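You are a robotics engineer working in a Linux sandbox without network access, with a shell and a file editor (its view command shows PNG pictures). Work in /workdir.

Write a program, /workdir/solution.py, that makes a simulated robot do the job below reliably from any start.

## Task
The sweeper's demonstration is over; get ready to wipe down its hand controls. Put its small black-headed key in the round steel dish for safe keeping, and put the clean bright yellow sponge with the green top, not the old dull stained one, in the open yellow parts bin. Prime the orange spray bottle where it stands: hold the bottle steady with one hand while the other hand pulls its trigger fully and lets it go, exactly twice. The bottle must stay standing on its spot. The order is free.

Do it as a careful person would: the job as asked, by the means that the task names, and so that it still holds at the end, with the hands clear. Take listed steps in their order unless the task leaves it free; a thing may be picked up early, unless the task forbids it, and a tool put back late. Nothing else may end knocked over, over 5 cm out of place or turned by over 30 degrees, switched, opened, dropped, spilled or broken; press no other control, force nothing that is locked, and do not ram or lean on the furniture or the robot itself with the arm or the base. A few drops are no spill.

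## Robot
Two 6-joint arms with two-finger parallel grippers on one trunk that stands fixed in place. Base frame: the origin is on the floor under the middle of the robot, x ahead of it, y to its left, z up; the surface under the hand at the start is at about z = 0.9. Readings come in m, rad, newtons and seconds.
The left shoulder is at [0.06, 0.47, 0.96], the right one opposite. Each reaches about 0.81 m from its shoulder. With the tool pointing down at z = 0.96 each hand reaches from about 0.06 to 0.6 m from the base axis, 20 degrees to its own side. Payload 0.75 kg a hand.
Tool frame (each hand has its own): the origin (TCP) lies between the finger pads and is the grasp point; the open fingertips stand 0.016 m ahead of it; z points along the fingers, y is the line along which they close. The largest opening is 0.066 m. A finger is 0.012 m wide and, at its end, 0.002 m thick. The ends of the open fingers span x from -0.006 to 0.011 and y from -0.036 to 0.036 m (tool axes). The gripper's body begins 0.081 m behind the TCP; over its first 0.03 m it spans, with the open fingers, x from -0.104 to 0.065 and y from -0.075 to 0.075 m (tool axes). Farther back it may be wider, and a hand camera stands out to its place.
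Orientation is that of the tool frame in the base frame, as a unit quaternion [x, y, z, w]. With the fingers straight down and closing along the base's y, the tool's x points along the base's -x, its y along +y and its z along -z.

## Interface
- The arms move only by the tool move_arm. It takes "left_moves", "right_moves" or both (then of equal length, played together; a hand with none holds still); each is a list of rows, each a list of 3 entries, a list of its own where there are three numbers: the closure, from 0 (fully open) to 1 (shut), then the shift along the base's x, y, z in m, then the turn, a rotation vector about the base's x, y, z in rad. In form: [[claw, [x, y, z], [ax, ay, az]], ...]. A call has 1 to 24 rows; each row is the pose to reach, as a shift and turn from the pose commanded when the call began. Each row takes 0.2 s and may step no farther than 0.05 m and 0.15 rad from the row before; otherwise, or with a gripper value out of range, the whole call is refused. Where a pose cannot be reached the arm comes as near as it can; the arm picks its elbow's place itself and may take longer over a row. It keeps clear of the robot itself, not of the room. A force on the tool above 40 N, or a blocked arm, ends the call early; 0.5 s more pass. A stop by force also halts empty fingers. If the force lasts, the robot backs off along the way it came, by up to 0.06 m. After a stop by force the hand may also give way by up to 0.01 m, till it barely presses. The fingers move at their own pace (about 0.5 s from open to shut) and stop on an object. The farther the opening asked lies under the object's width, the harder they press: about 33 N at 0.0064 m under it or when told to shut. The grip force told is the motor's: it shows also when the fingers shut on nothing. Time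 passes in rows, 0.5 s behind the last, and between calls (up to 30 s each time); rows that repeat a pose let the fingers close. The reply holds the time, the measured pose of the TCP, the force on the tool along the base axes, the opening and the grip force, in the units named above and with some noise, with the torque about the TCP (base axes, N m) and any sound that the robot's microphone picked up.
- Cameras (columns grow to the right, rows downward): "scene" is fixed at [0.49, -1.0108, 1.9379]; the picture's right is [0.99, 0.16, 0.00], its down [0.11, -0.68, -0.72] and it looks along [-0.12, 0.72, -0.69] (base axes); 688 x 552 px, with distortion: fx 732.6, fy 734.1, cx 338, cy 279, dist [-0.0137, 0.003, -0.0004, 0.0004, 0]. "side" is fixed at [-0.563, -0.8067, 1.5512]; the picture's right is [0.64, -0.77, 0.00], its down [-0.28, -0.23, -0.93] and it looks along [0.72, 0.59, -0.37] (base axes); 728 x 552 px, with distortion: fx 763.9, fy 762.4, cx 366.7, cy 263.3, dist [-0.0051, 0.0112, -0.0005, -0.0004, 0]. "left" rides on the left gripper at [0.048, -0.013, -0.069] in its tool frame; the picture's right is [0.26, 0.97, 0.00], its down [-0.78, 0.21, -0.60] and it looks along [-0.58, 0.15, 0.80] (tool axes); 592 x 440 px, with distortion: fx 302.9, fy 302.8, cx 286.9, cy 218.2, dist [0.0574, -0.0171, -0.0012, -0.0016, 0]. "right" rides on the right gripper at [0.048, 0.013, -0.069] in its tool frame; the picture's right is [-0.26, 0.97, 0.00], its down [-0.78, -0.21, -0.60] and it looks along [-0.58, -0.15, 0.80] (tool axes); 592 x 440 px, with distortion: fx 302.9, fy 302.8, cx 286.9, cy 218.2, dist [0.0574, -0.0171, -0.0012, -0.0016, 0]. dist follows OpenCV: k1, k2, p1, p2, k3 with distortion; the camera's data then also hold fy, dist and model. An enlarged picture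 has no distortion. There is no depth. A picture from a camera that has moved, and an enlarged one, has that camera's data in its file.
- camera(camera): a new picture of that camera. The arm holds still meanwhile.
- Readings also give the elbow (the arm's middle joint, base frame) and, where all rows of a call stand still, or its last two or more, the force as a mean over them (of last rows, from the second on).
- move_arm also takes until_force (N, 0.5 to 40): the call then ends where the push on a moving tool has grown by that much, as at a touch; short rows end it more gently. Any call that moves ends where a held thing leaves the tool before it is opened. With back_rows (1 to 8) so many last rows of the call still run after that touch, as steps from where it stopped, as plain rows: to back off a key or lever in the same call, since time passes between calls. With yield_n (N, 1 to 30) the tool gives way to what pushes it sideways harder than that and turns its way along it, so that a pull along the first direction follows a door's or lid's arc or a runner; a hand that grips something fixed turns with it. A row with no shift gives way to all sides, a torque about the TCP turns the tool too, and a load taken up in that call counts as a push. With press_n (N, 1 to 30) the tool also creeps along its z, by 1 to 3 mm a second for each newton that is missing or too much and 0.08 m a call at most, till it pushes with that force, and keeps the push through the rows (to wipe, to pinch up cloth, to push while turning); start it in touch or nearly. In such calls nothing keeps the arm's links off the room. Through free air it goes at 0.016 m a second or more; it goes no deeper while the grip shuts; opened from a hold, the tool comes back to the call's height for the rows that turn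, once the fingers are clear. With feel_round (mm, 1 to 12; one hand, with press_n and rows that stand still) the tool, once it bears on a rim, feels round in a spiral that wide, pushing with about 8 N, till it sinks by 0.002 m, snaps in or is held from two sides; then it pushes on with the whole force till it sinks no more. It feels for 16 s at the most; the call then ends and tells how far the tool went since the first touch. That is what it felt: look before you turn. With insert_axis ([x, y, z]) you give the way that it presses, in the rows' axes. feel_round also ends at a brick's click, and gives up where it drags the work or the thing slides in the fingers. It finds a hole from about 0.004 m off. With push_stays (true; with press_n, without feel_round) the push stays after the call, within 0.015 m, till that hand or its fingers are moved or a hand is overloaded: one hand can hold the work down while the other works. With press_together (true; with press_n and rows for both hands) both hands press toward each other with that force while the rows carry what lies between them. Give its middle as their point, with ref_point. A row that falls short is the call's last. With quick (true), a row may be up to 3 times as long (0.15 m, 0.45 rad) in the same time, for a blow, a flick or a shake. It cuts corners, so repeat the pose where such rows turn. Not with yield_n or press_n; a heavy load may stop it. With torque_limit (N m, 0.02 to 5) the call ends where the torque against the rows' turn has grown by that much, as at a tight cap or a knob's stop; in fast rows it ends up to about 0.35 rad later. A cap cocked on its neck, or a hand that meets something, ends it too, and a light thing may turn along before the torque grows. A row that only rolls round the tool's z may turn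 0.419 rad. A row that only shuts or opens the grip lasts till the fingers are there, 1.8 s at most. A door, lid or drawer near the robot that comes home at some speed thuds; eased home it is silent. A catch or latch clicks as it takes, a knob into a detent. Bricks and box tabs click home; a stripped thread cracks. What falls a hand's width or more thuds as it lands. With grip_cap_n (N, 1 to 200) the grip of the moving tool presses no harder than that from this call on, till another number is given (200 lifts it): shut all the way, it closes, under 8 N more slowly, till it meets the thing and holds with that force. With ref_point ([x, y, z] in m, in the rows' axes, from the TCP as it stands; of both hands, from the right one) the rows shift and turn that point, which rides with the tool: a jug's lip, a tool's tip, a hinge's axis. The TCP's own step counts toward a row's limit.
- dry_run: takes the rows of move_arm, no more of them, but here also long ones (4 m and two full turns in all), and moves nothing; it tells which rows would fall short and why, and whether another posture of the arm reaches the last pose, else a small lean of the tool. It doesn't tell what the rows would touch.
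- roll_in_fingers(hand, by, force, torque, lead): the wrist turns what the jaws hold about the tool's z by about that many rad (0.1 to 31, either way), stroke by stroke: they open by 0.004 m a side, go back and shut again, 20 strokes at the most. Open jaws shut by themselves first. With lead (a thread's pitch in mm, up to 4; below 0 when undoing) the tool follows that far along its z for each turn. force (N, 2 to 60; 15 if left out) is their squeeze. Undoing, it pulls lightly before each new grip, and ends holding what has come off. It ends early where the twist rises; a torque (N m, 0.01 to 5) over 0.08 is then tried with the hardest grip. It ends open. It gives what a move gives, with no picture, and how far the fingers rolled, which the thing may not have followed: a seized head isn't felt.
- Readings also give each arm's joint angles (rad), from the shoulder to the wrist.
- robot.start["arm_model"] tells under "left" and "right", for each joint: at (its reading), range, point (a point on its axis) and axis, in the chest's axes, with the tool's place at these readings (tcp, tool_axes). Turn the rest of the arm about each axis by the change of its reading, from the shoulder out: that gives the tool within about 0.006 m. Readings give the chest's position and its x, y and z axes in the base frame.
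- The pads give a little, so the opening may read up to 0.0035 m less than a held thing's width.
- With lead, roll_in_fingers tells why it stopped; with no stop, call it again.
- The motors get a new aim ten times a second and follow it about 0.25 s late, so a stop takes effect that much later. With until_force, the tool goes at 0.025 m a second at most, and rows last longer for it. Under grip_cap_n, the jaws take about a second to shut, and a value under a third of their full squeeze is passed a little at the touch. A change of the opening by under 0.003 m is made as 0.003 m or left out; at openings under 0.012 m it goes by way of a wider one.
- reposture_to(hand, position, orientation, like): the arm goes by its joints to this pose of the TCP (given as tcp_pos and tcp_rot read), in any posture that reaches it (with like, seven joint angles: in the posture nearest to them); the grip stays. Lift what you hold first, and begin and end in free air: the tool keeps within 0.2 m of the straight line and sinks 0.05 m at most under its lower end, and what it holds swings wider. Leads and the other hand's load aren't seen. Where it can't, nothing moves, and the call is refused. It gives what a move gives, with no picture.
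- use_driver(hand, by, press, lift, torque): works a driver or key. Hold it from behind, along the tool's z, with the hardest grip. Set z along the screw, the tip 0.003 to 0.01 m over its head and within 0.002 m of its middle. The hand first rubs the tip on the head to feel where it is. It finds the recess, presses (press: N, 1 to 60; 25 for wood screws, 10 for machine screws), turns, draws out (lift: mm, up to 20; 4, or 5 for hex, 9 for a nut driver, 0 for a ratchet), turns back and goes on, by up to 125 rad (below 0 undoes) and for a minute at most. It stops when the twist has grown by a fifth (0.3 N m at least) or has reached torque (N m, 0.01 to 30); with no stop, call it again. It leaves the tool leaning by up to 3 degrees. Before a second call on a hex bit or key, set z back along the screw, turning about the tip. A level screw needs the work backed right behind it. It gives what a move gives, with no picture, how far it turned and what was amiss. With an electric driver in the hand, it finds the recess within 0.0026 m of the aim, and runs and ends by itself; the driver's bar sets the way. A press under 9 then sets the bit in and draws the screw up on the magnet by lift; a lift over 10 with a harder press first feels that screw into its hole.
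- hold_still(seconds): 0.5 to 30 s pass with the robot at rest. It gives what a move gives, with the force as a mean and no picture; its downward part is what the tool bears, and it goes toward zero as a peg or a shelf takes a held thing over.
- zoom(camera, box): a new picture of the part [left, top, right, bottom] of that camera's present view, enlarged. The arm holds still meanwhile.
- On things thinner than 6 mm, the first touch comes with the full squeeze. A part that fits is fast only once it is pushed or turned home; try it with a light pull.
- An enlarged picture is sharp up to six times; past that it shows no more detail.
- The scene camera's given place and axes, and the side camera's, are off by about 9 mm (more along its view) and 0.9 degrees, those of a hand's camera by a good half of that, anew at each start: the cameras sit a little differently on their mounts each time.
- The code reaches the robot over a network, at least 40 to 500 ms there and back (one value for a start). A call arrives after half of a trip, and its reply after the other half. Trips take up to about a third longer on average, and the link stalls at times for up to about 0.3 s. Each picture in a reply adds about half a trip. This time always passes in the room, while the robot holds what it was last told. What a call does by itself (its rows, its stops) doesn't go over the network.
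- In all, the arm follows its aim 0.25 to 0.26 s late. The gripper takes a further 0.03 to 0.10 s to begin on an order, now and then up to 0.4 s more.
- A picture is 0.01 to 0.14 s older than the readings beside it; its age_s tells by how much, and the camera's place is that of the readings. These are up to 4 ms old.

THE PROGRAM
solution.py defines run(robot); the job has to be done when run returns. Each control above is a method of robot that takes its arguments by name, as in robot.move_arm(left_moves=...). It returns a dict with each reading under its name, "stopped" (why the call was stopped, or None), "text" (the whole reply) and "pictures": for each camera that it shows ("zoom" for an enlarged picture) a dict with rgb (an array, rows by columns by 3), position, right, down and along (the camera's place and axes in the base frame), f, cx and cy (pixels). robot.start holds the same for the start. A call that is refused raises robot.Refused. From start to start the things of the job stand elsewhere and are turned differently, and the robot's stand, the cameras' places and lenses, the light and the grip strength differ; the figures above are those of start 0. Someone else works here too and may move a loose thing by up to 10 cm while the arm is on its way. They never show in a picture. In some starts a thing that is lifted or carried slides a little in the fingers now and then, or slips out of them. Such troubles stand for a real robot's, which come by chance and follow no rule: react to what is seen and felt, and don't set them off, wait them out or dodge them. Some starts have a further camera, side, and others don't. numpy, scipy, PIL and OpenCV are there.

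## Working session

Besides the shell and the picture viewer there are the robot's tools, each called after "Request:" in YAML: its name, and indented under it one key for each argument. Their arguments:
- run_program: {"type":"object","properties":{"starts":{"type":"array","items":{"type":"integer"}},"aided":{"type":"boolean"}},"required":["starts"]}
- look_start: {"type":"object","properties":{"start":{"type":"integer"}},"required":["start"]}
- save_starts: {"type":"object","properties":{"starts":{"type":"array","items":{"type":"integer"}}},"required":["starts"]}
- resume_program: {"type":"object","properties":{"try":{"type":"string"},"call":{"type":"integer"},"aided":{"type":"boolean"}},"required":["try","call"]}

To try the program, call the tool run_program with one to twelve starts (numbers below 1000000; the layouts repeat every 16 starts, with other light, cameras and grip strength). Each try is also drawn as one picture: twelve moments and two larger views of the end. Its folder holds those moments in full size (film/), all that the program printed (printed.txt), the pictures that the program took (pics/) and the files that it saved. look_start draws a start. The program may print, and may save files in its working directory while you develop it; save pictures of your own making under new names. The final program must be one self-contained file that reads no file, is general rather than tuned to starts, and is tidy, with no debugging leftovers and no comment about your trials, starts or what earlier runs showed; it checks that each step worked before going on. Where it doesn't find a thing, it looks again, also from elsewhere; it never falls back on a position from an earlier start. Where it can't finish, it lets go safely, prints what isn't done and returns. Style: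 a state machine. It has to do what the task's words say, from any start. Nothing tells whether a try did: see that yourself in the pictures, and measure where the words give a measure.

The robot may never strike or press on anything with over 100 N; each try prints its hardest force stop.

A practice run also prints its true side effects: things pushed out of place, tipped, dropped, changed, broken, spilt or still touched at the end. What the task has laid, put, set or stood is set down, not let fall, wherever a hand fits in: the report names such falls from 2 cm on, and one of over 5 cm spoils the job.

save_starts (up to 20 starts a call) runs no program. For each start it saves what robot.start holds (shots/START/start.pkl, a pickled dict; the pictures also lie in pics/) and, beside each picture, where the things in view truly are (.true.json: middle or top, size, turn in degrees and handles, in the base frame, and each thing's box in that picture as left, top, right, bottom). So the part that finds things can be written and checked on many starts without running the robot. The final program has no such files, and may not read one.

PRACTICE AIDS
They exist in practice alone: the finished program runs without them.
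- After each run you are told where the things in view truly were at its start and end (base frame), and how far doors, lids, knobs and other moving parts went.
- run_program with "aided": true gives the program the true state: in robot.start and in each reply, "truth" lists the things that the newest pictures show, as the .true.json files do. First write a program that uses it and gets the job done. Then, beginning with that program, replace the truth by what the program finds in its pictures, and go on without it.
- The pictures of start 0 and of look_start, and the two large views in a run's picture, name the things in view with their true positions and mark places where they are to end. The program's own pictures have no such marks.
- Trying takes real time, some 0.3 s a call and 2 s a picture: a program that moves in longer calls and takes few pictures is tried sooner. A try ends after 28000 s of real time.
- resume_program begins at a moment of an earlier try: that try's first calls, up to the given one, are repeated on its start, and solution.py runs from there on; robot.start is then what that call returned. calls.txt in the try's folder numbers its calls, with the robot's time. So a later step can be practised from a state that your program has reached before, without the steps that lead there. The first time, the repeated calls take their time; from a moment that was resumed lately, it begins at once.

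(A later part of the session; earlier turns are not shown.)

```bash
cd /workdir && cat src/80* src/85* src/90*
```

```text
# ---------------------------------------------------------------- taking a thing to its container

class Errand:
    """What the key and the sponge have in common. Poses are kept in the frame of the thing that they refer to."""
    thing = container = goal = None
    entry_height = None

    def __init__(self, rig):
        self.rig, self.hand, self.done, self.setbacks = rig, None, False, 0
        self.hints = []         # where the thing may lie if it is not where it is mapped
        self.hold = None        # the tool's pose in the frame of the held thing
        self.way_down = None    # the tool's poses for setting it down, in the frame of the container

    def on_thing(self, pose):
        return self.rig.frame_of(self.thing) @ pose

    def on_container(self, pose):
        return self.rig.frame_of(self.container) @ pose

    def take_over(self, solid):
        """The thing is in the fingers: it leaves the map and becomes the hand's load."""
        self.hold = inverse(self.rig.frame_of(self.thing)) @ self.hand.pose
        self.hand.load = posed(inverse(self.hold), solid)
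        self.rig.forget(self.thing)
        self.hand.rise(0.04)
        self.check_hold()

    def check_hold(self):
        if not self.holding():
            raise Setback(f'the {self.thing} is not in the fingers')

    def carry_over(self):
        """Brings the thing over the container, which is looked at again there."""
        hand = self.hand
        self.way_down = self.plan_way_down()
        hand.travel(hand.above(self.on_container(self.way_down[0]), self.entry_height))
        self.check_hold()
        self.rig.watch(hand, self.container)

    def put_back(self):
        """Sets the held thing down on the table where it was taken from."""
        hand, pose = self.hand, self.taken_at
        hand.travel(hand.above(pose, 0.04))
        hand.slide(pose, pace=0.006)
        hand.grip(FULL_OPENING)
        hand.load = []
        hand.rise(0.06)


class KeyErrand(Errand):
    thing, container, goal = 'key', 'dish', 'the key is in the steel dish'
    entry_height = 0.075
    OPENING = 0.044

    def holding(self):
        return 0.004 < self.hand.width < 0.036 and self.hand.squeeze > 5

    def pick(self):
        """Pinches the head across its width, with the fingertips down on the table."""
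        hand = self.hand
        flip, skew, pitch, lean = grid((0, np.pi), np.arange(-45, 46, 9) * DEG, np.arange(-48, 49, 8) * DEG,
                                       np.array([-5, 0, 5]) * DEG)
        turns = about(2, flip + skew) @ about(0, lean) @ tool_turn(0, np.pi / 2 + pitch)
        tips = np.vstack(fingers(0.03, [FINGER_END])) - FINGERTIP
        grasps = tip_at(turns, 0.0, 0.0, -(turns[:, 2] @ tips.T).min(1))
        poses = self.on_thing(grasps)
        costs = (skew / 0.45) ** 2 + (pitch / 0.9) ** 2 + (lean / 0.12) ** 2
        grasp = grasps[hand.choose([hand.above(poses, h) for h in (0, 0.03, 0.06)], costs, 0.025, opening=self.OPENING)]
        hand.grip(self.OPENING)
        hand.travel(hand.above(self.on_thing(grasp), 0.055))
        self.rig.watch(hand, 'key')
        hand.settle(hand.above(self.on_thing(grasp), 0.016), 2.5 * MM)
        self.rig.watch(hand, 'key')
        self.taken_at = self.on_thing(grasp)
        for _ in range(3):
            hand.slide(shifted(self.taken_at, -1.5 * MM * UP), pace=0.004)
            if hand.pose[2, 3] < self.taken_at[2, 3] + 1.2 * MM:
                break
        hand.grip(0.0)
        self.check_hold()
        self.take_over([np.vstack(KEY.parts)])

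    def plan_way_down(self):
        hand = self.hand
        yaw, x, y, tilt = grid(np.arange(0, 360, 15) * DEG, *[np.array([-15, 0, 15]) * MM] * 2, np.array([-15, 0, 15]) * DEG)
        lying = frame(about(2, yaw) @ about(1, tilt), np.column_stack([x, y, DISH_FLOOR + 0.012 * abs(tilt)]))
        ways = lying @ frame(origin=(-0.01, 0, 0)) @ self.hold
        poses = self.on_container(ways)
        turned = abs(hand.joints_for(poses) - hand.joints)[:, 3:].sum(1)
        costs = (np.hypot(x, y) / 0.03) ** 2 + (tilt / 0.2) ** 2 + 0.1 * turned
        stages = [hand.above(poses, h) for h in (0, 0.03, self.entry_height)]
        return [ways[hand.choose(stages, costs, 0.022, opening=self.OPENING)]]

    def set_down(self):
        hand, pose = self.hand, self.on_container(self.way_down[0])
        hand.slide(hand.above(pose, 0.04), hand.above(pose, 0.012))
        hand.settle(pose, 3 * MM, pace=0.004, tries=3)
        if hand.pose[2, 3] > pose[2, 3] + 0.012:
            raise Setback('the key does not come down to the floor of the dish')
        hand.grip(self.OPENING)
        hand.load = []
        hand.rise(self.entry_height)

    def lies_inside(self, view):
        """Whether the floor of the dish shows a dark patch of the size of the key's head."""
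        floor = view.stamp(posed(self.on_container(np.eye(4)), [oval(60, 60, 4)])) > view.blocked
        head = view.stamp(posed(self.on_container(np.eye(4)), [KEY_HEAD])).sum()
        if floor.sum() < 5 * head:
            return False
        brightness = view.rgb.mean(2)
        patches = (floor & (brightness < 0.55 * np.median(brightness[floor]))).astype(np.uint8)
        kernel = cv2.getStructuringElement(cv2.MORPH_ELLIPSE, (int(0.45 * np.sqrt(head)) | 1,) * 2)
        stats = cv2.connectedComponentsWithStats(cv2.morphologyEx(patches, cv2.MORPH_OPEN, kernel))[2]
        return any(0.5 * head < area < 1.6 * head for area in stats[1:, cv2.CC_STAT_AREA])


class SpongeErrand(Errand):
    """The sponge is as wide as the open jaws, so it takes a knack to get them over it and off it again."""
    thing, container, goal = 'sponge', 'bin', 'the clean sponge is in the yellow bin'
    entry_height = 0.16
    OPENING = 0.035
    TIP_HEIGHT = 0.010

    def holding(self):
        return self.hand.opening < 0.05 and self.hand.squeeze > 2.5

    def pick(self):
        """One finger goes down beside the sponge and pushes it in line; then the other is tipped over the far edge."""
        hand = self.hand
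        flip, side, pitch, lean, along = grid((0, np.pi), (-1, 1), np.arange(-32, 33, 8) * DEG, np.arange(0, 25, 4) * DEG,
                                              np.array([-10, 0, 10]) * MM)

        def first_finger_at(extra_lean, outside, height):
            angle = lean + extra_lean * DEG
            turns = about(2, flip) @ about(0, -side * angle) @ tool_turn(0, np.pi / 2 + pitch)
            across = np.cos(flip) * side * (SPONGE_SIZE[1] / 2 + outside - FULL_OPENING / 2 * np.cos(angle))
            return tip_at(turns, along, across, height + FULL_OPENING / 2 * np.sin(angle))

        slant = FULL_OPENING * np.sin(lean)
        ways = np.array([first_finger_at(10, 4 * MM, 44 * MM), first_finger_at(10, 4 * MM, 23 * MM),
                         first_finger_at(10, -2 * MM, 22 * MM),
                         first_finger_at(2, -5 * MM, np.clip(28 * MM - slant, 6 * MM, 20 * MM)),
                         first_finger_at(0, -7 * MM, np.maximum(self.TIP_HEIGHT - slant / 2, 4 * MM))])
        poses = self.on_thing(ways)
        costs = (lean / 0.25) ** 2 + ((pitch + 8 * DEG) / 0.6) ** 2 + (along / 0.018) ** 2
        stages = [hand.above(poses[0], 0.025), poses[0], poses[1], poses[-1]]
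        way = ways[:, hand.choose(stages, costs, 0.025, touching=['sponge'])]
        hand.travel(hand.above(self.on_thing(way[0]), 0.025))
        self.rig.watch(hand, 'sponge')
        hand.settle(self.on_thing(way[0]))
        self.rig.watch(hand, 'sponge')
        hand.settle(self.on_thing(way[0]), tries=3)
        hand.slide(*self.on_thing(way[1:]), pace=0.004)
        self.taken_at = self.on_thing(way[-1])
        hand.settle(self.taken_at, 3 * MM, pace=0.004, tries=1)
        hand.grip(self.OPENING, 12)
        self.check_hold()
        self.take_over([box((-48, 48), (-33, 33), (0, 32))])

    def plan_way_down(self):
        """The sponge is laid across the bin. The open fingers leave along it, so that the wall strips it off them."""
        hand = self.hand
        held_pitch = np.arcsin(self.hold[2, 0])
        side, skew, x, off_wall, pitch, swing, drop = grid(
            (-1, 1), np.array([-8, 0, 8]) * DEG, np.arange(-24, 25, 12) * MM, np.array([8, 14]) * MM,
            np.arange(-24, 9, 8) * DEG, np.array([8, 16]) * DEG, np.array([0, 6, 12]) * MM)
        reach = SPONGE_SIZE[0] / 2 + off_wall
        lying = frame(about(2, side * np.pi / 2 + skew),
                      np.column_stack([x, side * (BIN_HALF_WIDTH - reach), BIN_FLOOR + drop]))
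        ways = np.array([lying @ tip_at(tool_turn(0, np.pi / 2 + pitch), 0, 0, self.TIP_HEIGHT),
                         lying @ tip_at(tool_turn(0, np.pi / 2 + pitch - swing), reach - 14 * MM, 0, 38 * MM - drop)])
        poses = self.on_container(ways)
        costs = ((pitch - held_pitch) / 0.4) ** 2 + drop / 0.008 + (skew / 0.25) ** 2 + off_wall / 0.03
        stages = [hand.above(poses[0], h) for h in (0, 0.05, 0.1)] + [hand.above(poses[1], h) for h in (0, 0.05, 0.1)]
        load, hand.load = hand.load, []
        try:
            return ways[:, hand.choose(stages, costs, 0.016)]
        finally:
            hand.load = load

    def set_down(self):
        hand = self.hand
        down, off = self.on_container(self.way_down)
        hand.slide(*[hand.above(down, h) for h in (0.12, 0.08, 0.05)], pace=0.015)
        hand.settle(hand.above(down, 0.05), 3 * MM, tries=2)
        self.check_hold()
        for _ in range(4):
            hand.slide(hand.above(down, 0.02), down, pace=0.008)
            hand.settle(down, 3 * MM, pace=0.004, tries=2)
            hand.grip(FULL_OPENING)
            hand.slide(off, pace=0.005)
            hand.settle(off, 3 * MM, pace=0.005, tries=2)
            hand.grip(self.OPENING, 12)
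            if not self.holding():
                hand.load = []
                hand.rise(self.entry_height - 0.02)
                return
        raise Setback('the sponge clings to the fingers')

    def lies_inside(self, view):
        """Whether the sponge's green shows low down in the bin."""
        pose = self.on_container(np.eye(4))
        low_down = view.stamp(posed(pose, [box((-112, 112), (-68, 68), (4, 60))]))
        opening = view.stamp(posed(pose, [box((-112, 112), (-70, 70), [125])]))
        whole = view.stamp(posed(pose, SPONGE.parts)).sum()
        return (view.colour(green)[(low_down & opening) > view.blocked] > 0.5).sum() > 0.15 * whole


# ---------------------------------------------------------------- priming the bottle

class Priming:
    """One hand holds the bottle under its neck. The other comes from the side, with one finger behind the
    collar and one before the trigger, and pulls by shutting. Poses are kept in the bottle's frame."""
    goal = 'the bottle is primed by two full pulls'
    PULLS = 2
    STANDOFF = 0.075
    COLLAR_RADIUS, TRIGGER_FRONT, TRIGGER_STROKE = 16.5 * MM, 46.5 * MM, 10 * MM

    def __init__(self, rig):
        self.rig, self.done, self.setbacks, self.pulls = rig, False, 0, 0
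        self.holder = self.puller = self.hold = self.straddle = None
        self.engaged = []       # the hands that are at the bottle

    def on_bottle(self, pose):
        return self.rig.frame_of('bottle') @ pose

    def straddles(self):
        side, skew, dip, roll = grid((-1, 1), np.arange(-30, 31, 6) * DEG, np.arange(0, 19, 6) * DEG, (0, np.pi))
        turns = tool_turn(side * (np.pi / 2 + skew), dip, roll)
        front = self.TRIGGER_FRONT * np.cos(skew) + 6 * MM * abs(np.sin(skew))
        depth = 7 * MM + np.maximum(0, -self.TRIGGER_FRONT * np.sin(skew))
        middle = (front - self.COLLAR_RADIUS) / 2
        poses = tip_at(turns, middle * np.cos(skew) - depth * np.sin(skew),
                       side * (middle * np.sin(skew) + depth * np.cos(skew)), 211 * MM - depth * np.tan(dip))
        under_head = HEAD_FIELD.nearest(np.eye(4), carry(poses, finger_skin(FULL_OPENING)))
        return poses, ((skew - 14 * DEG) / 0.4) ** 2 + (dip / 0.6) ** 2 + crowding(under_head, 0.009)

    def holds(self):
        azimuth, dip, roll, height = grid(np.arange(0, 360, 10) * DEG, np.arange(0, 31, 10) * DEG, (0, np.pi),
                                          np.array([150, 162, 174, 184]) * MM)
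        poses = frame(tool_turn(azimuth, dip, roll), np.outer(height, UP))
        poses = backed(poses, 4 * MM)
        ovalness = ramp(height, 0.18, 0.14)
        tips = carry(poses, finger_skin(0.034))
        by_trigger = TRIGGER_FIELD.nearest(np.eye(4), tips)
        return poses, 5 * ovalness * np.sin(azimuth) ** 2 + (dip / 0.7) ** 2 + crowding(by_trigger, 0.015)

    def plan(self):
        """Picks the hands and their poses."""
        (straddles, straddle_costs), (holds, hold_costs) = self.straddles(), self.holds()

        def shortlist(hand, poses, costs, count):
            stages = [backed(self.on_bottle(poses), back) for back in (0, self.STANDOFF / 2, self.STANDOFF)]
            return hand.ranked(stages, costs, 0.025, count, touching=['bottle'])

        puller_skin = np.vstack([HAND_SKIN, finger_skin(FULL_OPENING)])
        best = (np.inf,)
        for holder, puller in itertools.permutations(self.rig.hands.values()):
            pulling = shortlist(puller, straddles, straddle_costs, 25)
            for hold_cost, hold in shortlist(holder, holds, hold_costs, 150) if pulling else ():
                costs, index = map(np.array, zip(*pulling))
                if hold_cost + costs[0] >= best[0]:
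                    break
                apart = np.minimum(*[ARM_FIELDS[0].nearest(holds[hold], carry(backed(straddles[index], back), puller_skin))
                                     for back in (0, self.STANDOFF / 2)])
                costs = np.where(apart > 0.008, hold_cost + costs + crowding(apart, 0.032), np.inf)
                if costs.min() < best[0]:
                    best = (costs.min(), holder, puller, holds[hold], straddles[index[costs.argmin()]])
        if len(best) == 1:
            raise Setback('the hands find no room at the bottle')
        _, self.holder, self.puller, self.hold, self.straddle = best

    def stand_by(self, hand, pose):
        hand.grip(FULL_OPENING)
        hand.travel(backed(self.on_bottle(pose), self.STANDOFF))
        self.rig.watch(hand, 'bottle')

    def take_hold(self):
        hand = self.holder
        self.stand_by(self.puller, self.straddle)
        self.stand_by(hand, self.hold)
        self.engaged = [hand]
        hand.settle(backed(self.on_bottle(self.hold), 0.03), 3 * MM)
        self.rig.watch(hand, 'bottle')
        hand.settle(self.on_bottle(self.hold), 1.5 * MM, pace=0.008)
        hand.grip(0.0, 20)
        self.check_hold()
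        self.rig.atlas.loosen('bottle', (2 * MM, 2 * MM, 3 * DEG))

    def check_hold(self):
        if not (0.022 < self.holder.width < 0.055 and self.holder.squeeze > 8):
            raise Setback('the bottle is not held')

    def reach_trigger(self):
        hand = self.puller
        self.rig.watch(hand, 'bottle')
        self.engaged = [hand, self.holder]
        for back, tolerance in ((0.04, 3 * MM), (0.028, 1.2 * MM)):
            hand.settle(backed(self.on_bottle(self.straddle), back), tolerance)
            self.rig.watch(hand, 'bottle')
        hand.settle(self.on_bottle(self.straddle), 1.5 * MM, pace=0.005)
        self.rig.watch(hand, 'bottle')

    def pull(self):
        """Shuts on the trigger. The hand follows the trigger by half its stroke, to leave the bottle unmoved."""
        hand = self.puller
        self.check_hold()
        hand.settle(self.on_bottle(self.straddle), 1.5 * MM, pace=0.005, tries=3)
        closing = self.straddle[:3, 1] * np.sign(self.straddle[0, 1])
        pulled = self.on_bottle(shifted(self.straddle, -closing * self.TRIGGER_STROKE / 2))
        hand.slide(pulled, pace=0.002, opening=0.052)
        hand.grip(0.0, 28)
        self.rig.picture(hand.side)
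        if not 0.038 < hand.width < 0.057:
            raise Setback('the trigger was not pulled home')
        self.pulls += 1

    def release(self):
        hand = self.puller
        hand.slide(self.on_bottle(self.straddle), pace=0.002, opening=FULL_OPENING)
        hand.settle(self.on_bottle(self.straddle), 1.5 * MM, pace=0.005, tries=3)
        self.rig.watch(hand, 'bottle')

    def let_go(self):
        """The hands leave the bottle the way they came, the one at the trigger first."""
        while self.engaged:
            hand = self.engaged[0]
            hand.grip(FULL_OPENING)
            pose = self.on_bottle(self.hold if hand is self.holder else self.straddle)
            hand.slide(backed(pose, self.STANDOFF), pace=0.008)
            self.engaged.pop(0)


# ---------------------------------------------------------------- the job

class State(Enum):
    SURVEY = auto()
    CALIBRATE = auto()
    CHOOSE = auto()
    FIND = auto()
    PICK = auto()
    CARRY = auto()
    SET_DOWN = auto()
    PLAN_PRIMING = auto()
    HOLD_BOTTLE = auto()
    REACH_TRIGGER = auto()
    PULL = auto()
    RELEASE = auto()
    LET_GO = auto()
    RECOVER = auto()
    FINISH = auto()
    DONE = auto()


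class Job:
    """Each state is the method of its name, which returns the next state. A Setback leads to RECOVER."""
    PATIENCE = 7

    def __init__(self, robot):
        self.rig = Rig(robot)
        self.priming = Priming(self.rig)
        self.chores = [KeyErrand(self.rig), SpongeErrand(self.rig), self.priming]
        self.chore = None

    def run(self):
        state = State.SURVEY
        while state is not State.DONE:
            state = self.step(state)

    def step(self, state):
        try:
            return getattr(self, state.name.lower())()
        except Setback as setback:
            print(f'{state.name}: {setback}')
            self.chore.setbacks += 1
            return State.RECOVER if self.chore.setbacks < 2 * self.PATIENCE else State.CHOOSE

    def survey(self):
        for camera in self.rig.fixed_cameras:
            self.rig.study(self.rig.view(camera, self.rig.robot.start['pictures'][camera]), ['sponge'])
        return State.CALIBRATE

    def calibrate(self):
        for hand in self.rig.hands.values():
            if not self.rig.calibrate(hand):
                print('calibration failed')
        return State.CHOOSE

    def choose(self):
        self.chore = next((c for c in self.chores if not c.done and c.setbacks < self.PATIENCE), None)
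        if self.chore is None:
            return State.FINISH
        return State.PLAN_PRIMING if self.chore is self.priming else State.FIND

    def rest(self, *hands):
        for hand in hands:
            if abs(hand.joints - REST).max() > 0.2:
                hand.follow(hand.route(REST))

    def find(self):
        """Looks into the container, and for the thing if it is not there."""
        rig, errand = self.rig, self.chore
        hand = errand.hand = rig.hands['left' if errand.thing == 'key' else 'right']
        hand.grip(FULL_OPENING)
        if 'bottle' not in rig.shapes:
            rig.find(hand, 'bottle')
        rig.find(hand, errand.container)
        if errand.lies_inside(rig.view(hand.side)):
            errand.done = True
            self.rest(hand)
            return State.CHOOSE
        rig.find(hand, errand.thing, errand.hints)
        return State.PICK

    def pick(self):
        self.chore.pick()
        return State.CARRY

    def carry(self):
        self.chore.carry_over()
        return State.SET_DOWN

    def set_down(self):
        self.chore.set_down()
        return State.FIND

    def plan_priming(self):
        for hand in self.rig.hands.values():
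            hand.grip(FULL_OPENING)
            self.rig.find(hand, 'bottle')
            self.rest(hand)
        self.priming.plan()
        return State.HOLD_BOTTLE

    def hold_bottle(self):
        self.priming.take_hold()
        return State.REACH_TRIGGER

    def reach_trigger(self):
        self.priming.reach_trigger()
        return State.PULL

    def pull(self):
        self.priming.pull()
        return State.RELEASE

    def release(self):
        self.priming.release()
        return State.PULL if self.priming.pulls < Priming.PULLS else State.LET_GO

    def let_go(self):
        self.priming.done = self.priming.pulls == Priming.PULLS
        self.priming.let_go()
        self.rest(*self.rig.hands.values())
        return State.CHOOSE

    def recover(self):
        if self.chore is self.priming:
            return State.LET_GO
        errand, hand = self.chore, self.chore.hand
        if hand.load and errand.holding():
            if errand.setbacks < self.PATIENCE:
                return State.CARRY
            errand.put_back()
        if hand.load:
            errand.hints, hand.load = [hand.pose[:2, 3]], []
        hand.grip(FULL_OPENING)
        if hand.pose[2, 3] < TABLE_Z + 0.08:
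            hand.rise(0.05)
        return State.CHOOSE

    def finish(self):
        for chore in self.chores:
            print(f'{"Done" if chore.done else "NOT DONE"}: {chore.goal}.')
        return State.DONE


def run(robot):
    Job(robot).run()
```

```bash
cd /workdir && cat dev/harness.py dev/fakebot.py dev/tplan.py build.sh mont.py summ.py
```

```text
# ================= development harness
import pickle, time, traceback
_trace = open('trace.txt', 'w', buffering=1)
def _t(*a): print(*a, file=_trace)
class _Rec:
    def __init__(s, robot):
        s.r, s.start, s.Refused, s.log, s.n, s.clock, s.fmax, s.last = robot, robot.start, robot.Refused, [], 0, 0, 0, robot.start
    def __getattr__(s, n):
        def f(**k):
            r = getattr(s.r, n)(**k); s.n += 1; s.clock = r.get('clock', s.clock); s.last = r
            s.log.append((n, k, {a: b for a, b in r.items() if a != 'pictures'}))
            if n == 'move_arm':
                side = 'left' if 'left_moves' in k else 'right'; F = np.linalg.norm(r[side + '_force']); s.fmax = max(s.fmax, F)
                extra = [l for l in r['text'].split('\n') if any(w in l for w in ('sound', 'short', 'heard', 'near', 'clear'))]
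                _t('  #%d %s %d rows tcp %s w %.1f g %.0f F %.0f q %s %s %s' % (s.n, side[0], len(k[side + '_moves']), np.round(r[side + '_tcp_pos'], 3), r[side + '_gripper_width'] * 1000, r[side + '_grip_force'], F, np.round(np.delete(r[side + '_joint angles'], 2) * JOINT_SIGNS[side], 2), r['stopped'] or '', ' | '.join(extra)))
            else:
                _t('  #%d %s %s' % (s.n, n, k.get('camera', '')))
            return r
        return f
_step, _learn, _study, _refit, _settle, _ranked, _mount = Job.step, Rig.learn, Rig.study, Rig.refit, Hand.settle, Hand.ranked, fit_mount
def step(self, state):
    r = self.rig.robot; _t('== %s %s at call %d, %.0f s' % (state.name, type(self.chore).__name__, r.n, r.clock)); n = self.chore and self.chore.setbacks
    nxt = _step(self, state)
    if nxt is State.RECOVER: _t('!! setback')
    return nxt
def learn(self, view, name, g):
    d = g.spot - np.append(self.atlas[name], [0, 0, 0]) if name in self.shapes else g.spot * 0
    _t('     %s%s %.2f %.2f [%.1f %.1f %.1f|%.1f %.1f %.1f] at %s' % (name, '' if name in self.shapes else ' NEW', g.score, g.seen, *(d[[0, 1, 3]] * 1000), *(wrap(d[[4, 5, 2]]) / DEG), np.round(g.spot[:3] * [1, 1, 1 / DEG], 3)))
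    _draw(view, g, (0, 255, 255)); _learn(self, view, name, g)
def _draw(view, g, col):
    if not hasattr(view, 'dbg'):
        view.dbg = np.clip(view.rgb, 0, 255).astype(np.uint8); view.dbg[view.blocked > 0, 2] |= 64
    for p in view.project(outline(view, *g.shape.at(g.spot), 3)[0]): cv2.circle(view.dbg, tuple(int(x) for x in np.clip(np.rint(p), -999, 9999)), 1, col, -1)
def refit(self, view, name):
    g, s = _refit(self, view, name)
    if s >= 0.15 and not accepted(g, 0.3):
        _t('     (%s? %s in sight %.2f)' % (name, g and '%.2f %.2f' % (g.score, g.seen), s))
        if g: _draw(view, g, (255, 0, 255))
    return g, s
def study(self, view, wanted=()):
    n = self.robot.n; seen = _study(self, view, wanted)
    cv2.imwrite('fit_%03d_%s.jpg' % (n, view.camera), getattr(view, 'dbg', view.rgb)[..., ::-1]); return seen
def settle(self, pose, *a, **k):
    _settle(self, pose, *a, **k); _t('     settle miss (tool)', (self.pose[:3, :3].T @ gap(self.pose, pose)[:3] * 1000).round(1))
def ranked(self, stages, costs, margin, count=1, **c):
    t = time.time(); f = _ranked(self, stages, costs, margin, count, **c)
    if f:
        q = self.joints_for(np.array(stages)[:, f[0][1]])
        _t('     plan %s cost %.2f own %.2f clear %s q %s %.1fs' % (self.side, f[0][0], costs[f[0][1]], (self.clearance(q, **c) * 1000).round(), q[0].round(2), time.time() - t))
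    else: _t('     plan none')
    return f
def fit_mount(v, o):
    m, s = _mount(v, o); _t('     mount support %.2f' % s); return m, s
Job.step, Rig.learn, Rig.study, Rig.refit, Hand.settle, Hand.ranked = step, learn, study, refit, settle, ranked
def run(robot):
    r = _Rec(robot); job = Job(r)
    try: job.run()
    finally:
        print('max force %.0f' % r.fmax); pickle.dump(r.log, open('log.pkl', 'wb'))
"""kinematic stand-in: follows rows exactly, no pictures"""
from sol import *
import pickle
from tvis import truth,SHP
class Fake:
    Refused=KeyError
    def __init__(s,n):
        s.start=pickle.load(open(f'/workdir/shots/{n}/start.pkl','rb'))
def rig_for(n):
    rig=Rig(Fake(n)); T=truth(n)
    for k,sp in T.items():
        name='other bottle' if k=='blue' else k
        rig.shapes[name]=SHP[k]; rig.atlas.put(name,sp,(.002,.002,.01))
    for h in rig.hands.values():
        def follow(path,openings=None,h=h,**o): h.reading=np.array(path[-1]); h.rows=len(path)
        h.follow=follow
    return rig,T
if __name__=='__main__':
    import time
    for n in range(16):
        t=time.time(); rig,T=rig_for(n); h=rig.hands['right']; s=T['sponge']; d=s[:2]-SHOULDER['right'][:2]
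        q=rig.vantage(h,np.append(s[:2],0.92),0.22); h.travel(q)
        print(n,'reach %.3f'%np.linalg.norm(d),'long axis vs radial %.0f'%(wrap(s[2]-np.arctan2(d[1],d[0]),np.pi)/DEG),q.round(2),h.rows,'%.1fs'%(time.time()-t))
"""plans everything on true maps with a kinematic stand-in"""
import sys,time,traceback
from fakebot import *
import sol
def dry(n,T2=None):
    rig,T=rig_for(n); out=[]
    if T2:
        for k,sp in T2.items(): rig.atlas.put(k,sp,(.002,.002,.01))
    rig.watch=lambda *a: None; rig.picture=lambda *a: None
    def grip(self,o,force=200): self.opening=o; self.width=max(o,self.obj); self.squeeze=20 if o<self.obj else 0
    Hand.grip=grip
    R=Hand.ranked
    def ranked(self,stages,costs,margin,count=1,**c):
        f=R(self,stages,costs,margin,count,**c)
        if f and count==1 and len(stages)>1:
            q=self.joints_for(np.array(stages)[:,f[0][1]]); out.append('%.1f/%.1f c%.0f e%.2f'%(f[0][0],costs[f[0][1]],self.clearance(q,**c).min()*1000,q[:,2].min()))
        return f
    Hand.ranked=ranked; t=time.time()
    for E,side,w in ((KeyErrand,'left',.025),(SpongeErrand,'right',.04)):
        e=E(rig); h=e.hand=rig.hands[side]; h.obj=w
        try:
            for nm in (e.container,e.thing):
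                sh=rig.shapes[nm]; rig.face(h,np.append(rig.atlas[nm][:2],TABLE_Z+sh.middle),0.14+0.9*sh.extent)
            e.pick(); e.carry_over(); h.obj=0; h.check=1; e.check_hold=lambda:None; e.set_down()
        except Setback as s: out.append(str(s))
        h.load=[]; h.reading=REST.copy(); out.append('|')
    p=Priming(rig)
    try:
        p.plan(); az=lambda P:np.arctan2(P[1,2],P[0,2])/DEG; dip=lambda P:-np.arcsin(P[2,2])/DEG
        ap=ARM_FIELDS[0].nearest(p.hold,carry(p.straddle,np.vstack([HAND_SKIN,finger_skin(.066)])))
        out.append('pull %s az %.0f dip %.0f cam %s; hold az %.0f dip %.0f z %.0f cam %s apart %.0f'%(p.puller.side[0],az(p.straddle),dip(p.straddle),'du'[int(p.straddle[2,0]>0)],az(p.hold),dip(p.hold),p.hold[2,3]*1000,'du'[int(p.hold[2,0]>0)],ap*1000))
        p.holder.obj=.037; p.puller.obj=.05; p.take_hold(); p.reach_trigger(); out.append('e%.2f %.2f w%.2f %.2f'%(p.puller.joints[2],p.holder.joints[2],p.puller.joints[4],p.holder.joints[4])); p.pull(); p.release(); p.let_go()
        for h in rig.hands.values(): h.follow(h.route(REST))
    except Setback as s: out.append(str(s))
    Hand.ranked=R
    print(n,*out,'%.1fs'%(time.time()-t))
if __name__=='__main__':
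    for n in map(int,sys.argv[1:]): dry(n)
#!/bin/bash
cd /workdir; cat src/[0-9]*.py > solution.py; cp solution.py dev/sol.py
if [ "$1" = dev ]; then cat dev/harness.py >> solution.py; fi
import sys
from PIL import Image, ImageDraw
out=sys.argv[1]; cols=int(sys.argv[2]); w=int(sys.argv[3]); fs=sys.argv[4:]
ims=[Image.open(f).convert('RGB') for f in fs]
ims=[i.resize((w,int(i.height*w/i.width)),Image.LANCZOS) for i in ims]
h=max(i.height for i in ims); rows=(len(ims)+cols-1)//cols
W=Image.new('RGB',(cols*w,rows*h))
for k,i in enumerate(ims):
    ImageDraw.Draw(i).text((3,3),'/'.join(fs[k].split('/')[-3:]).replace('/pics',''),fill=(255,255,0))
    W.paste(i,((k%cols)*w,(k//cols)*h))
W.save(out)
import json,pickle,glob,sys,numpy as np
for s in map(int,sys.argv[1:]):
    d=pickle.load(open(f'shots/{s}/start.pkl','rb'))
    th={}
    for f in glob.glob(f'shots/{s}/pics/*.true.json'):
        for t in json.load(open(f))['things']: th[t['name']]=t
    print('==',s,list(d['pictures']),d['pictures']['scene']['position'],d['pictures']['scene']['rgb'].shape,d['left_tcp_pos'],d['right_tcp_pos'],d['chest position'])
    for n,t in sorted(th.items()):
        print('   ',n,t['centre'],t.get('size',''),t.get('yaw',''),t.get('tilt',''),t.get('foot_top_z',''),t.get('corners',''),t.get('handles',''))
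```

```bash
cd /workdir && ./build.sh dev && python -c "import ast;ast.parse(open('solution.py').read())" && cd dev && python -c "import sol,time"
```

```text
(no output)
```

Request:
run_program:
  starts: [0,8]

```text
start 0: the program ran to its end; ended at 516 s after 252 calls; force stops 7, the hardest at 44 N; side effects: none; picture: runs/010_start0/film.png
truly, at the start (base frame, m): sweeper key middle [0.37, 0.099, 0.903], turned -180.0 degrees; steel parts dish middle [0.366, 0.245, 0.921], turned 78.0 degrees; sponge middle [0.35, -0.114, 0.916]; parts bin middle [0.404, -0.361, 0.962], turned 154.0 degrees; degreaser spray middle [0.574, 0.002, 1.035], turned -62.0 degrees; degreaser spray trigger middle [0.557, 0.035, 1.125], turned to -0.0 degrees (shut 0.0, open 20.0); glass cleaner spray trigger middle [0.586, -0.533, 1.125], turned to -0.0 degrees (shut 0.0, open 20.0); glass cleaner spray middle [0.62, -0.52, 1.035], turned 20.0 degrees; measuring jug middle [0.64, 0.52, 0.972], turned -80.0 degrees
truly, at the end (base frame, m): sweeper key middle [0.371, 0.1, 0.903], turned -180.0 degrees; steel parts dish middle [0.367, 0.244, 0.921], turned 78.0 degrees; sponge middle [0.352, -0.12, 0.916]; parts bin middle [0.404, -0.361, 0.962], turned 154.0 degrees; degreaser spray middle [0.574, 0.002, 1.035], turned -62.0 degrees; degreaser spray trigger middle [0.557, 0.035, 1.125], turned to -0.0 degrees (shut 0.0, open 20.0); glass cleaner spray trigger middle [0.586, -0.533, 1.125], turned to -0.0 degrees (shut 0.0, open 20.0); glass cleaner spray middle [0.62, -0.52, 1.035], turned 20.0 degrees; measuring jug middle [0.64, 0.52, 0.972], turned -80.0 degrees
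truly, parts that move: degreaser spray trigger turns from 0 (shut) to 20 (open) degrees: -0 at the start, -0 to -0 on the way, -0 at the end; glass cleaner spray trigger turns from 0 (shut) to 20 (open) degrees: -0 at the start, -0 to -0 on the way, -0 at the end
SET_DOWN: the left hand was stopped in row 3 (left hand): the force on the tool passed its limit at 40 N (the readings are from after the stop); the commanded pose is now the measured one
SET_DOWN: the left hand was stopped in row 3 (left hand): the force on the tool passed its limit at 44 N (the readings are from after the stop); the commanded pose is now the measured one
SET_DOWN: the left hand was stopped in row 3 (left hand): the force on the tool passed its limit at 40 N (the readings are from after the stop); the commanded pose is now the measured one
SET_DOWN: the left hand was stopped in row 3 (left hand): the force on the tool passed its limit at 43 N (the readings are from after the stop); the commanded pose is now the measured one
SET_DOWN: the left hand was stopped in row 3 (left hand): the force on the tool passed its limit at 40 N (the readings are from after the stop); the commanded pose is now the measured one
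SET_DOWN: the left hand was stopped in row 3 (left hand): the force on the tool passed its limit at 40 N (the readings are from after the stop); the commanded pose is now the measured one
SET_DOWN: the left hand was stopped in row 3 (left hand): the force on the tool passed its limit at 41 N (the readings are from after the stop); the commanded pose is now the measured one
CARRY: the bin is not to be seen
CARRY: the bin is not to be seen
CARRY: the bin is not to be seen
CARRY: the bin is not to be seen
CARRY: the bin is not to be seen
CARRY: the bin is not to be seen
CARRY: the bin is not to be seen
HOLD_BOTTLE: the bottle is not to be seen
HOLD_BOTTLE: the bottle is not to be seen
HOLD_BOTTLE: the bottle is not to be seen
HOLD_BOTTLE: the bottle is not to be seen
HOLD_BOTTLE: the bottle is not to be seen
HOLD_BOTTLE: the bottle is not to be seen
HOLD_BOTTLE: the bottle is not to be seen
NOT DONE: the key is in the steel dish.
NOT DONE: the clean sponge is in the yellow bin.
NOT DONE: the bottle is primed by two full pulls.
max force 39

start 8: the program ran to its end; ended at 550 s after 355 calls; force stops 0; side effects: none; picture: runs/010_start8/film.png
truly, at the start (base frame, m): sweeper key middle [0.52, 0.149, 0.903], turned -180.0 degrees; steel parts dish middle [0.562, 0.313, 0.921], turned -66.0 degrees; sponge middle [0.49, -0.164, 0.916]; parts bin middle [0.543, -0.396, 0.962], turned -37.0 degrees; degreaser spray middle [0.56, 0.01, 1.035], turned 72.0 degrees; degreaser spray trigger middle [0.549, -0.025, 1.125], turned to -0.0 degrees (shut 0.0, open 20.0); glass cleaner spray trigger middle [0.736, -0.483, 1.125], turned to -0.0 degrees (shut 0.0, open 20.0)
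truly, at the end (base frame, m): sweeper key middle [0.56, 0.312, 0.917], turned -165.0 degrees; steel parts dish middle [0.561, 0.313, 0.921], turned -65.0 degrees; sponge middle [0.494, -0.168, 0.916]; parts bin middle [0.543, -0.396, 0.962], turned -37.0 degrees; degreaser spray middle [0.563, 0.008, 1.035], turned 77.0 degrees; degreaser spray trigger middle [0.554, -0.028, 1.125], turned to -0.0 degrees (shut 0.0, open 20.0); glass cleaner spray trigger middle [0.736, -0.483, 1.125], turned to -0.0 degrees (shut 0.0, open 20.0)
truly, parts that move: degreaser spray trigger turns from 0 (shut) to 20 (open) degrees: -0 at the start, -0 to -0 on the way, -0 at the end; glass cleaner spray trigger turns from 0 (shut) to 20 (open) degrees: -0 at the start, -0 to -0 on the way, -0 at the end
CARRY: the bin is not to be seen
CARRY: the bin is not to be seen
CARRY: the bin is not to be seen
CARRY: the bin is not to be seen
CARRY: the bin is not to be seen
CARRY: the bin is not to be seen
CARRY: the bin is not to be seen
REACH_TRIGGER: the bottle is not to be seen
REACH_TRIGGER: the bottle is not to be seen
REACH_TRIGGER: the bottle is not to be seen
REACH_TRIGGER: the bottle is not to be seen
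REACH_TRIGGER: the bottle is not to be seen
REACH_TRIGGER: the bottle is not to be seen
REACH_TRIGGER: the bottle is not to be seen
Done: the key is in the steel dish.
NOT DONE: the clean sponge is in the yellow bin.
NOT DONE: the bottle is primed by two full pulls.
max force 34
```

```bash
cd /workdir && ls runs/010_start0 | head -20; grep -n "==" runs/010_start0/trace.txt | head -60; sed -n 1,110p runs/010_start0/trace.txt | cut -c1-220
```

```text
calls.txt
film
film.png
fit_000_scene.jpg
fit_000_side.jpg
fit_004_left.jpg
fit_008_right.jpg
fit_011_left.jpg
fit_013_scene.jpg
fit_017_left.jpg
fit_020_left.jpg
fit_026_left.jpg
fit_032_left.jpg
fit_038_left.jpg
fit_044_left.jpg
fit_050_left.jpg
fit_056_left.jpg
fit_062_left.jpg
fit_068_left.jpg
fit_081_right.jpg
1:== SURVEY NoneType at call 0, 0 s
11:== CALIBRATE NoneType at call 0, 0 s
25:== CHOOSE NoneType at call 8, 7 s
26:== FIND KeyErrand at call 8, 7 s
48:== PICK KeyErrand at call 17, 15 s
68:== CARRY KeyErrand at call 30, 30 s
74:== SET_DOWN KeyErrand at call 32, 33 s
80:== RECOVER KeyErrand at call 36, 39 s
81:== CARRY KeyErrand at call 36, 39 s
87:== SET_DOWN KeyErrand at call 38, 40 s
93:== RECOVER KeyErrand at call 42, 47 s
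94:== CARRY KeyErrand at call 42, 47 s
100:== SET_DOWN KeyErrand at call 44, 49 s
106:== RECOVER KeyErrand at call 48, 56 s
107:== CARRY KeyErrand at call 48, 56 s
113:== SET_DOWN KeyErrand at call 50, 57 s
119:== RECOVER KeyErrand at call 54, 64 s
120:== CARRY KeyErrand at call 54, 64 s
126:== SET_DOWN KeyErrand at call 56, 65 s
132:== RECOVER KeyErrand at call 60, 72 s
133:== CARRY KeyErrand at call 60, 72 s
139:== SET_DOWN KeyErrand at call 62, 73 s
145:== RECOVER KeyErrand at call 66, 80 s
146:== CARRY KeyErrand at call 66, 80 s
152:== SET_DOWN KeyErrand at call 68, 81 s
158:== RECOVER KeyErrand at call 72, 88 s
165:== CHOOSE KeyErrand at call 78, 98 s
166:== FIND SpongeErrand at call 78, 98 s
182:== PICK SpongeErrand at call 84, 105 s
205:== CARRY SpongeErrand at call 98, 126 s
211:== RECOVER SpongeErrand at call 100, 131 s
212:== CARRY SpongeErrand at call 100, 131 s
218:== RECOVER SpongeErrand at call 102, 132 s
219:== CARRY SpongeErrand at call 102, 132 s
225:== RECOVER SpongeErrand at call 104, 134 s
226:== CARRY SpongeErrand at call 104, 134 s
232:== RECOVER SpongeErrand at call 106, 135 s
233:== CARRY SpongeErrand at call 106, 135 s
239:== RECOVER SpongeErrand at call 108, 137 s
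240:== CARRY SpongeErrand at call 108, 137 s
246:== RECOVER SpongeErrand at call 110, 138 s
247:== CARRY SpongeErrand at call 110, 138 s
253:== RECOVER SpongeErrand at call 112, 140 s
260:== CHOOSE SpongeErrand at call 118, 151 s
261:== PLAN_PRIMING Priming at call 118, 151 s
280:== HOLD_BOTTLE Priming at call 126, 167 s
294:== RECOVER Priming at call 134, 186 s
295:== LET_GO Priming at call 134, 186 s
300:== CHOOSE Priming at call 138, 202 s
301:== PLAN_PRIMING Priming at call 138, 202 s
321:== HOLD_BOTTLE Priming at call 146, 222 s
335:== RECOVER Priming at call 154, 241 s
336:== LET_GO Priming at call 154, 241 s
341:== CHOOSE Priming at call 158, 257 s
342:== PLAN_PRIMING Priming at call 158, 257 s
362:== HOLD_BOTTLE Priming at call 166, 277 s
369:== RECOVER Priming at call 170, 286 s
370:== LET_GO Priming at call 170, 286 s
373:== CHOOSE Priming at call 172, 294 s
374:== PLAN_PRIMING Priming at call 172, 294 s
== SURVEY NoneType at call 0, 0 s
     bottle NEW 0.88 1.00 [0.0 0.0 -0.0|0.0 0.0 0.0] at [5.8100e-01 6.0000e-03 1.1557e+02]
     bin NEW 0.96 0.92 [0.0 -0.0 -0.0|0.0 0.0 0.0] at [ 0.406 -0.348 63.68 ]
     other bottle NEW 0.66 0.58 [0.0 -0.0 -0.0|0.0 0.0 0.0] at [ 0.623 -0.512 21.173]
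     sponge NEW 0.97 0.76 [0.0 -0.0 -0.0|0.0 0.0 0.0] at [ 3.54000e-01 -9.60000e-02  1.66957e+02]
     bin 0.91 0.67 [19.1 -2.6 4.5|0.2 -0.2 -179.9] at [  0.425  -0.348 243.733]
     sponge 0.99 1.00 [17.7 -1.1 1.9|0.2 0.0 0.7] at [ 3.7200e-01 -9.7000e-02  1.6765e+02]
     other bottle 0.46 0.99 [10.9 3.5 0.1|0.1 0.0 -1.6] at [ 0.64  -0.509 18.528]
     bottle 0.76 0.89 [-1.2 1.7 2.3|0.1 0.0 0.6] at [5.90000e-01 1.70000e-02 1.16821e+02]
     dish NEW 0.93 0.97 [0.0 0.0 0.0|0.0 0.0 0.0] at [0.379 0.268 0.   ]
== CALIBRATE NoneType at call 0, 0 s
  #1 l 2 rows tcp [0.3   0.47  1.158] w 30.0 g 0 F 2 q [-0.   -0.34  1.59  0.    1.9  -0.  ]  
  #2 camera left
  #3 l 2 rows tcp [0.3   0.47  1.158] w 66.0 g 0 F 6 q [-0.   -0.34  1.59  0.    1.9  -0.  ]  
  #4 camera left
     mount support 1.00
     (dish? 0.71 0.23 in sight 0.25)
  #5 r 2 rows tcp [ 0.3   -0.47   1.158] w 30.0 g 0 F 2 q [ 0.   -0.34  1.58 -0.    1.9  -0.  ]  
  #6 camera right
  #7 r 2 rows tcp [ 0.3   -0.47   1.158] w 66.0 g 0 F 2 q [ 0.   -0.34  1.58 -0.    1.9  -0.  ]  
  #8 camera right
     mount support 1.00
     bin 0.84 0.74 [-4.6 -21.8 -5.5|-2.4 0.9 0.4] at [  0.407  -0.373 244.402]
     other bottle 0.69 0.86 [9.4 -1.8 4.0|0.0 -0.5 -1.5] at [ 0.64  -0.517 17.209]
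== CHOOSE NoneType at call 8, 7 s
== FIND KeyErrand at call 8, 7 s
  #9 l 2 rows tcp [0.3   0.47  1.158] w 66.0 g 0 F 3 q [-0.   -0.34  1.58  0.    1.9  -0.  ]  
     plan left cost 0.13 own 0.13 clear [50.] q [-0.57 -0.08  1.45 -0.    1.78  0.  ] 0.0s
  #10 l 7 rows tcp [0.337 0.291 1.12 ] w 66.0 g 0 F 17 q [-0.57 -0.07  1.45 -0.    1.78 -0.  ]  
  #11 camera left
     dish 0.90 0.88 [-23.4 -21.3 7.3|-1.1 0.1 -1.0] at [ 0.355  0.244 -0.   ]
     bottle 0.91 0.30 [-26.3 2.4 -1.1|0.4 -0.2 -0.2] at [5.60000e-01 1.50000e-02 1.16288e+02]
  #12 camera left
  #13 camera scene
     other bottle 0.68 0.58 [-1.8 -0.1 -0.1|0.0 -0.0 0.7] at [ 0.628 -0.516 17.723]
     bin 0.89 0.94 [4.9 4.0 -1.8|-0.1 0.0 179.6] at [ 4.10000e-01 -3.50000e-01  4.23906e+02]
     bottle 0.88 1.00 [2.0 0.1 -0.1|0.0 -0.0 -0.5] at [5.86000e-01 1.10000e-02 1.16444e+02]
     sponge 0.96 0.76 [-0.2 1.6 -0.6|-0.0 -0.0 -0.1] at [ 3.57000e-01 -1.02000e-01  1.67381e+02]
     dish 0.71 1.00 [3.0 2.9 1.8|0.2 0.0 -3.8] at [ 0.377  0.257 -0.   ]
  #14 zoom scene
  #15 zoom scene
     key NEW 0.68 1.00 [0.0 0.0 -0.0|0.0 0.0 0.0] at [3.79000e-01 1.22000e-01 2.69647e+02]
     plan left cost 0.14 own 0.13 clear [50.] q [-0.83  0.33  1.29 -0.    1.52 -0.  ] 0.0s
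  #16 l 7 rows tcp [0.354 0.13  1.011] w 66.0 g 0 F 20 q [-0.85  0.34  1.28 -0.03  1.55  0.03]  
  #17 camera left
     (dish? 0.89 0.17 in sight 0.31)
     key 0.97 1.00 [3.9 -3.3 -3.7|-0.1 -0.0 1.1] at [3.83000e-01 1.19000e-01 2.70776e+02]
== PICK KeyErrand at call 17, 15 s
     plan left cost 0.05 own 0.00 clear [43. 50. 50.] q [-0.84  0.47  1.38 -0.    1.29  0.73] 0.0s
  #18 l 2 rows tcp [0.355 0.128 1.01 ] w 44.0 g 0 F 20 q [-0.85  0.34  1.27 -0.03  1.55  0.03]  
  #19 l 7 rows tcp [0.37  0.11  0.973] w 44.0 g 0 F 7 q [-0.85  0.36  1.37 -0.03  1.33  0.76]  
  #20 camera left
     key 0.89 1.00 [0.7 -0.2 -2.0|0.1 0.0 0.2] at [3.81000e-01 1.19000e-01 2.70245e+02]
     (sponge? 0.31 0.77 in sight 0.50)
     bin 0.87 0.41 [5.6 -5.6 -3.1|0.2 0.4 0.5] at [ 4.15000e-01 -3.59000e-01  4.24462e+02]
  #21 l 4 rows tcp [0.372 0.112 0.93 ] w 44.0 g 0 F 15 q [-0.84  0.45  1.38 -0.03  1.32  0.77]  
  #22 l 1 rows tcp [0.374 0.11  0.938] w 44.0 g 0 F 12 q [-0.84  0.45  1.35 -0.03  1.34  0.77]  
  #23 l 1 rows tcp [0.373 0.109 0.936] w 44.0 g 0 F 16 q [-0.84  0.45  1.35 -0.03  1.33  0.77]  
  #24 l 1 rows tcp [0.369 0.111 0.931] w 44.0 g 0 F 23 q [-0.85  0.45  1.38 -0.03  1.32  0.75]  
  #25 l 1 rows tcp [0.369 0.112 0.932] w 44.0 g 0 F 9 q [-0.85  0.44  1.38 -0.03  1.33  0.76]  
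     settle miss (tool) [-0.9  2.8 -4.4]
  #26 camera left
     key 0.88 1.00 [-0.3 -1.5 -1.7|-0.0 0.0 -0.1] at [3.81000e-01 1.18000e-01 2.69754e+02]
  #27 l 4 rows tcp [0.372 0.11  0.924] w 44.0 g 0 F 10 q [-0.85  0.46  1.37 -0.02  1.31  0.76]  
  #28 l 2 rows tcp [0.37  0.11  0.918] w 44.0 g 0 F 17 q [-0.85  0.48  1.37 -0.03  1.32  0.76]  
  #29 l 2 rows tcp [0.37  0.11  0.917] w 24.8 g 33 F 18 q [-0.85  0.48  1.36 -0.03  1.32  0.76]  
  #30 l 2 rows tcp [0.373 0.108 0.951] w 24.8 g 33 F 12 q [-0.84  0.41  1.36 -0.03  1.32  0.77]  
== CARRY KeyErrand at call 30, 30 s
     plan left cost 0.08 own 0.02 clear [25. 36. 50.] q [-0.6   0.16  1.86  0.    1.12  0.66] 0.0s
  #31 l 7 rows tcp [0.362 0.255 1.004] w 24.8 g 33 F 6 q [-0.61 -0.06  1.85 -0.03  1.17  0.68]  
  #32 camera left
     dish 0.68 0.33 [-0.7 1.9 2.0|-0.0 -0.0 -3.2] at [ 0.373  0.257 -0.   ]
     (bottle? 0.59 0.23 in sight 0.18)
== SET_DOWN KeyErrand at call 32, 33 s
  #33 l 7 rows tcp [0.364 0.253 0.931] w 24.8 g 33 F 10 q [-0.6   0.13  1.85 -0.03  1.15  0.69]  
  #34 l 3 rows tcp [0.365 0.253 0.931] w 24.8 g 33 F 24 q [-0.61  0.13  1.85 -0.03  1.16  0.69]  
  #35 l 3 rows tcp [0.365 0.253 0.931] w 24.8 g 34 F 34 q [-0.61  0.13  1.84 -0.03  1.17  0.69]  
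  #36 l 3 rows tcp [0.365 0.253 0.931] w 24.8 g 33 F 6 q [-0.6   0.13  1.84 -0.03  1.17  0.69] stopped in row 3 (left hand): the force on the tool passed its limit at 40 N (the readings are from after the stop); the comm
!! setback
== RECOVER KeyErrand at call 36, 39 s
== CARRY KeyErrand at call 36, 39 s
     plan left cost 0.05 own 0.00 clear [25. 37. 50.] q [-0.59  0.16  1.86  0.    1.13  0.66] 0.0s
  #37 l 3 rows tcp [0.364 0.255 0.997] w 24.8 g 33 F 11 q [-0.6  -0.05  1.85 -0.03  1.16  0.7 ]  
  #38 camera left
     dish 0.62 0.33 [-0.2 0.3 0.6|-0.0 -0.0 -3.0] at [ 0.373  0.255 -0.   ]
     (bottle? 0.58 0.21 in sight 0.16)
== SET_DOWN KeyErrand at call 38, 40 s
  #39 l 7 rows tcp [0.362 0.255 0.938] w 24.8 g 33 F 7 q [-0.61  0.1   1.86 -0.02  1.16  0.68]  
  #40 l 5 rows tcp [0.364 0.254 0.931] w 24.8 g 33 F 26 q [-0.6   0.14  1.84 -0.03  1.18  0.69]  
  #41 l 3 rows tcp [0.365 0.253 0.931] w 24.8 g 33 F 38 q [-0.6   0.14  1.84 -0.03  1.17  0.69]  
  #42 l 3 rows tcp [0.365 0.253 0.931] w 24.8 g 33 F 6 q [-0.6   0.14  1.84 -0.03  1.17  0.69] stopped in row 3 (left hand): the force on the tool passed its limit at 44 N (the readings are from after the stop); the comm
!! setback
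== RECOVER KeyErrand at call 42, 47 s
== CARRY KeyErrand at call 42, 47 s
     plan left cost 0.05 own 0.00 clear [25. 37. 50.] q [-0.59  0.15  1.86  0.    1.13  0.66] 0.1s
  #43 l 3 rows tcp [0.364 0.255 0.999] w 24.8 g 33 F 14 q [-0.6  -0.05  1.85 -0.03  1.16  0.7 ]  
  #44 camera left
     dish 0.67 0.32 [0.1 0.0 0.1|-0.1 -0.0 -2.8] at [0.373 0.255 0.   ]
     (bottle? 0.68 0.22 in sight 0.18)
== SET_DOWN KeyErrand at call 44, 49 s
  #45 l 7 rows tcp [0.363 0.255 0.936] w 24.8 g 33 F 3 q [-0.61  0.11  1.86 -0.03  1.16  0.68]  
  #46 l 5 rows tcp [0.362 0.255 0.931] w 24.8 g 33 F 24 q [-0.6   0.13  1.85 -0.03  1.17  0.69]  
  #47 l 3 rows tcp [0.364 0.254 0.931] w 24.8 g 33 F 39 q [-0.6   0.13  1.84 -0.03  1.17  0.7 ]  
  #48 l 3 rows tcp [0.364 0.254 0.931] w 24.8 g 33 F 4 q [-0.6   0.13  1.84 -0.04  1.18  0.7 ] stopped in row 3 (left hand): the force on the tool passed its limit at 40 N (the readings are from after the stop); the comm
!! setback
== RECOVER KeyErrand at call 48, 56 s
== CARRY KeyErrand at call 48, 56 s
     plan left cost 0.05 own 0.00 clear [25. 37. 50.] q [-0.59  0.15  1.87  0.    1.13  0.66] 0.0s
  #49 l 3 rows tcp [0.365 0.254 0.999] w 24.8 g 33 F 17 q [-0.6  -0.05  1.85 -0.03  1.16  0.69]  
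  #50 camera left
```

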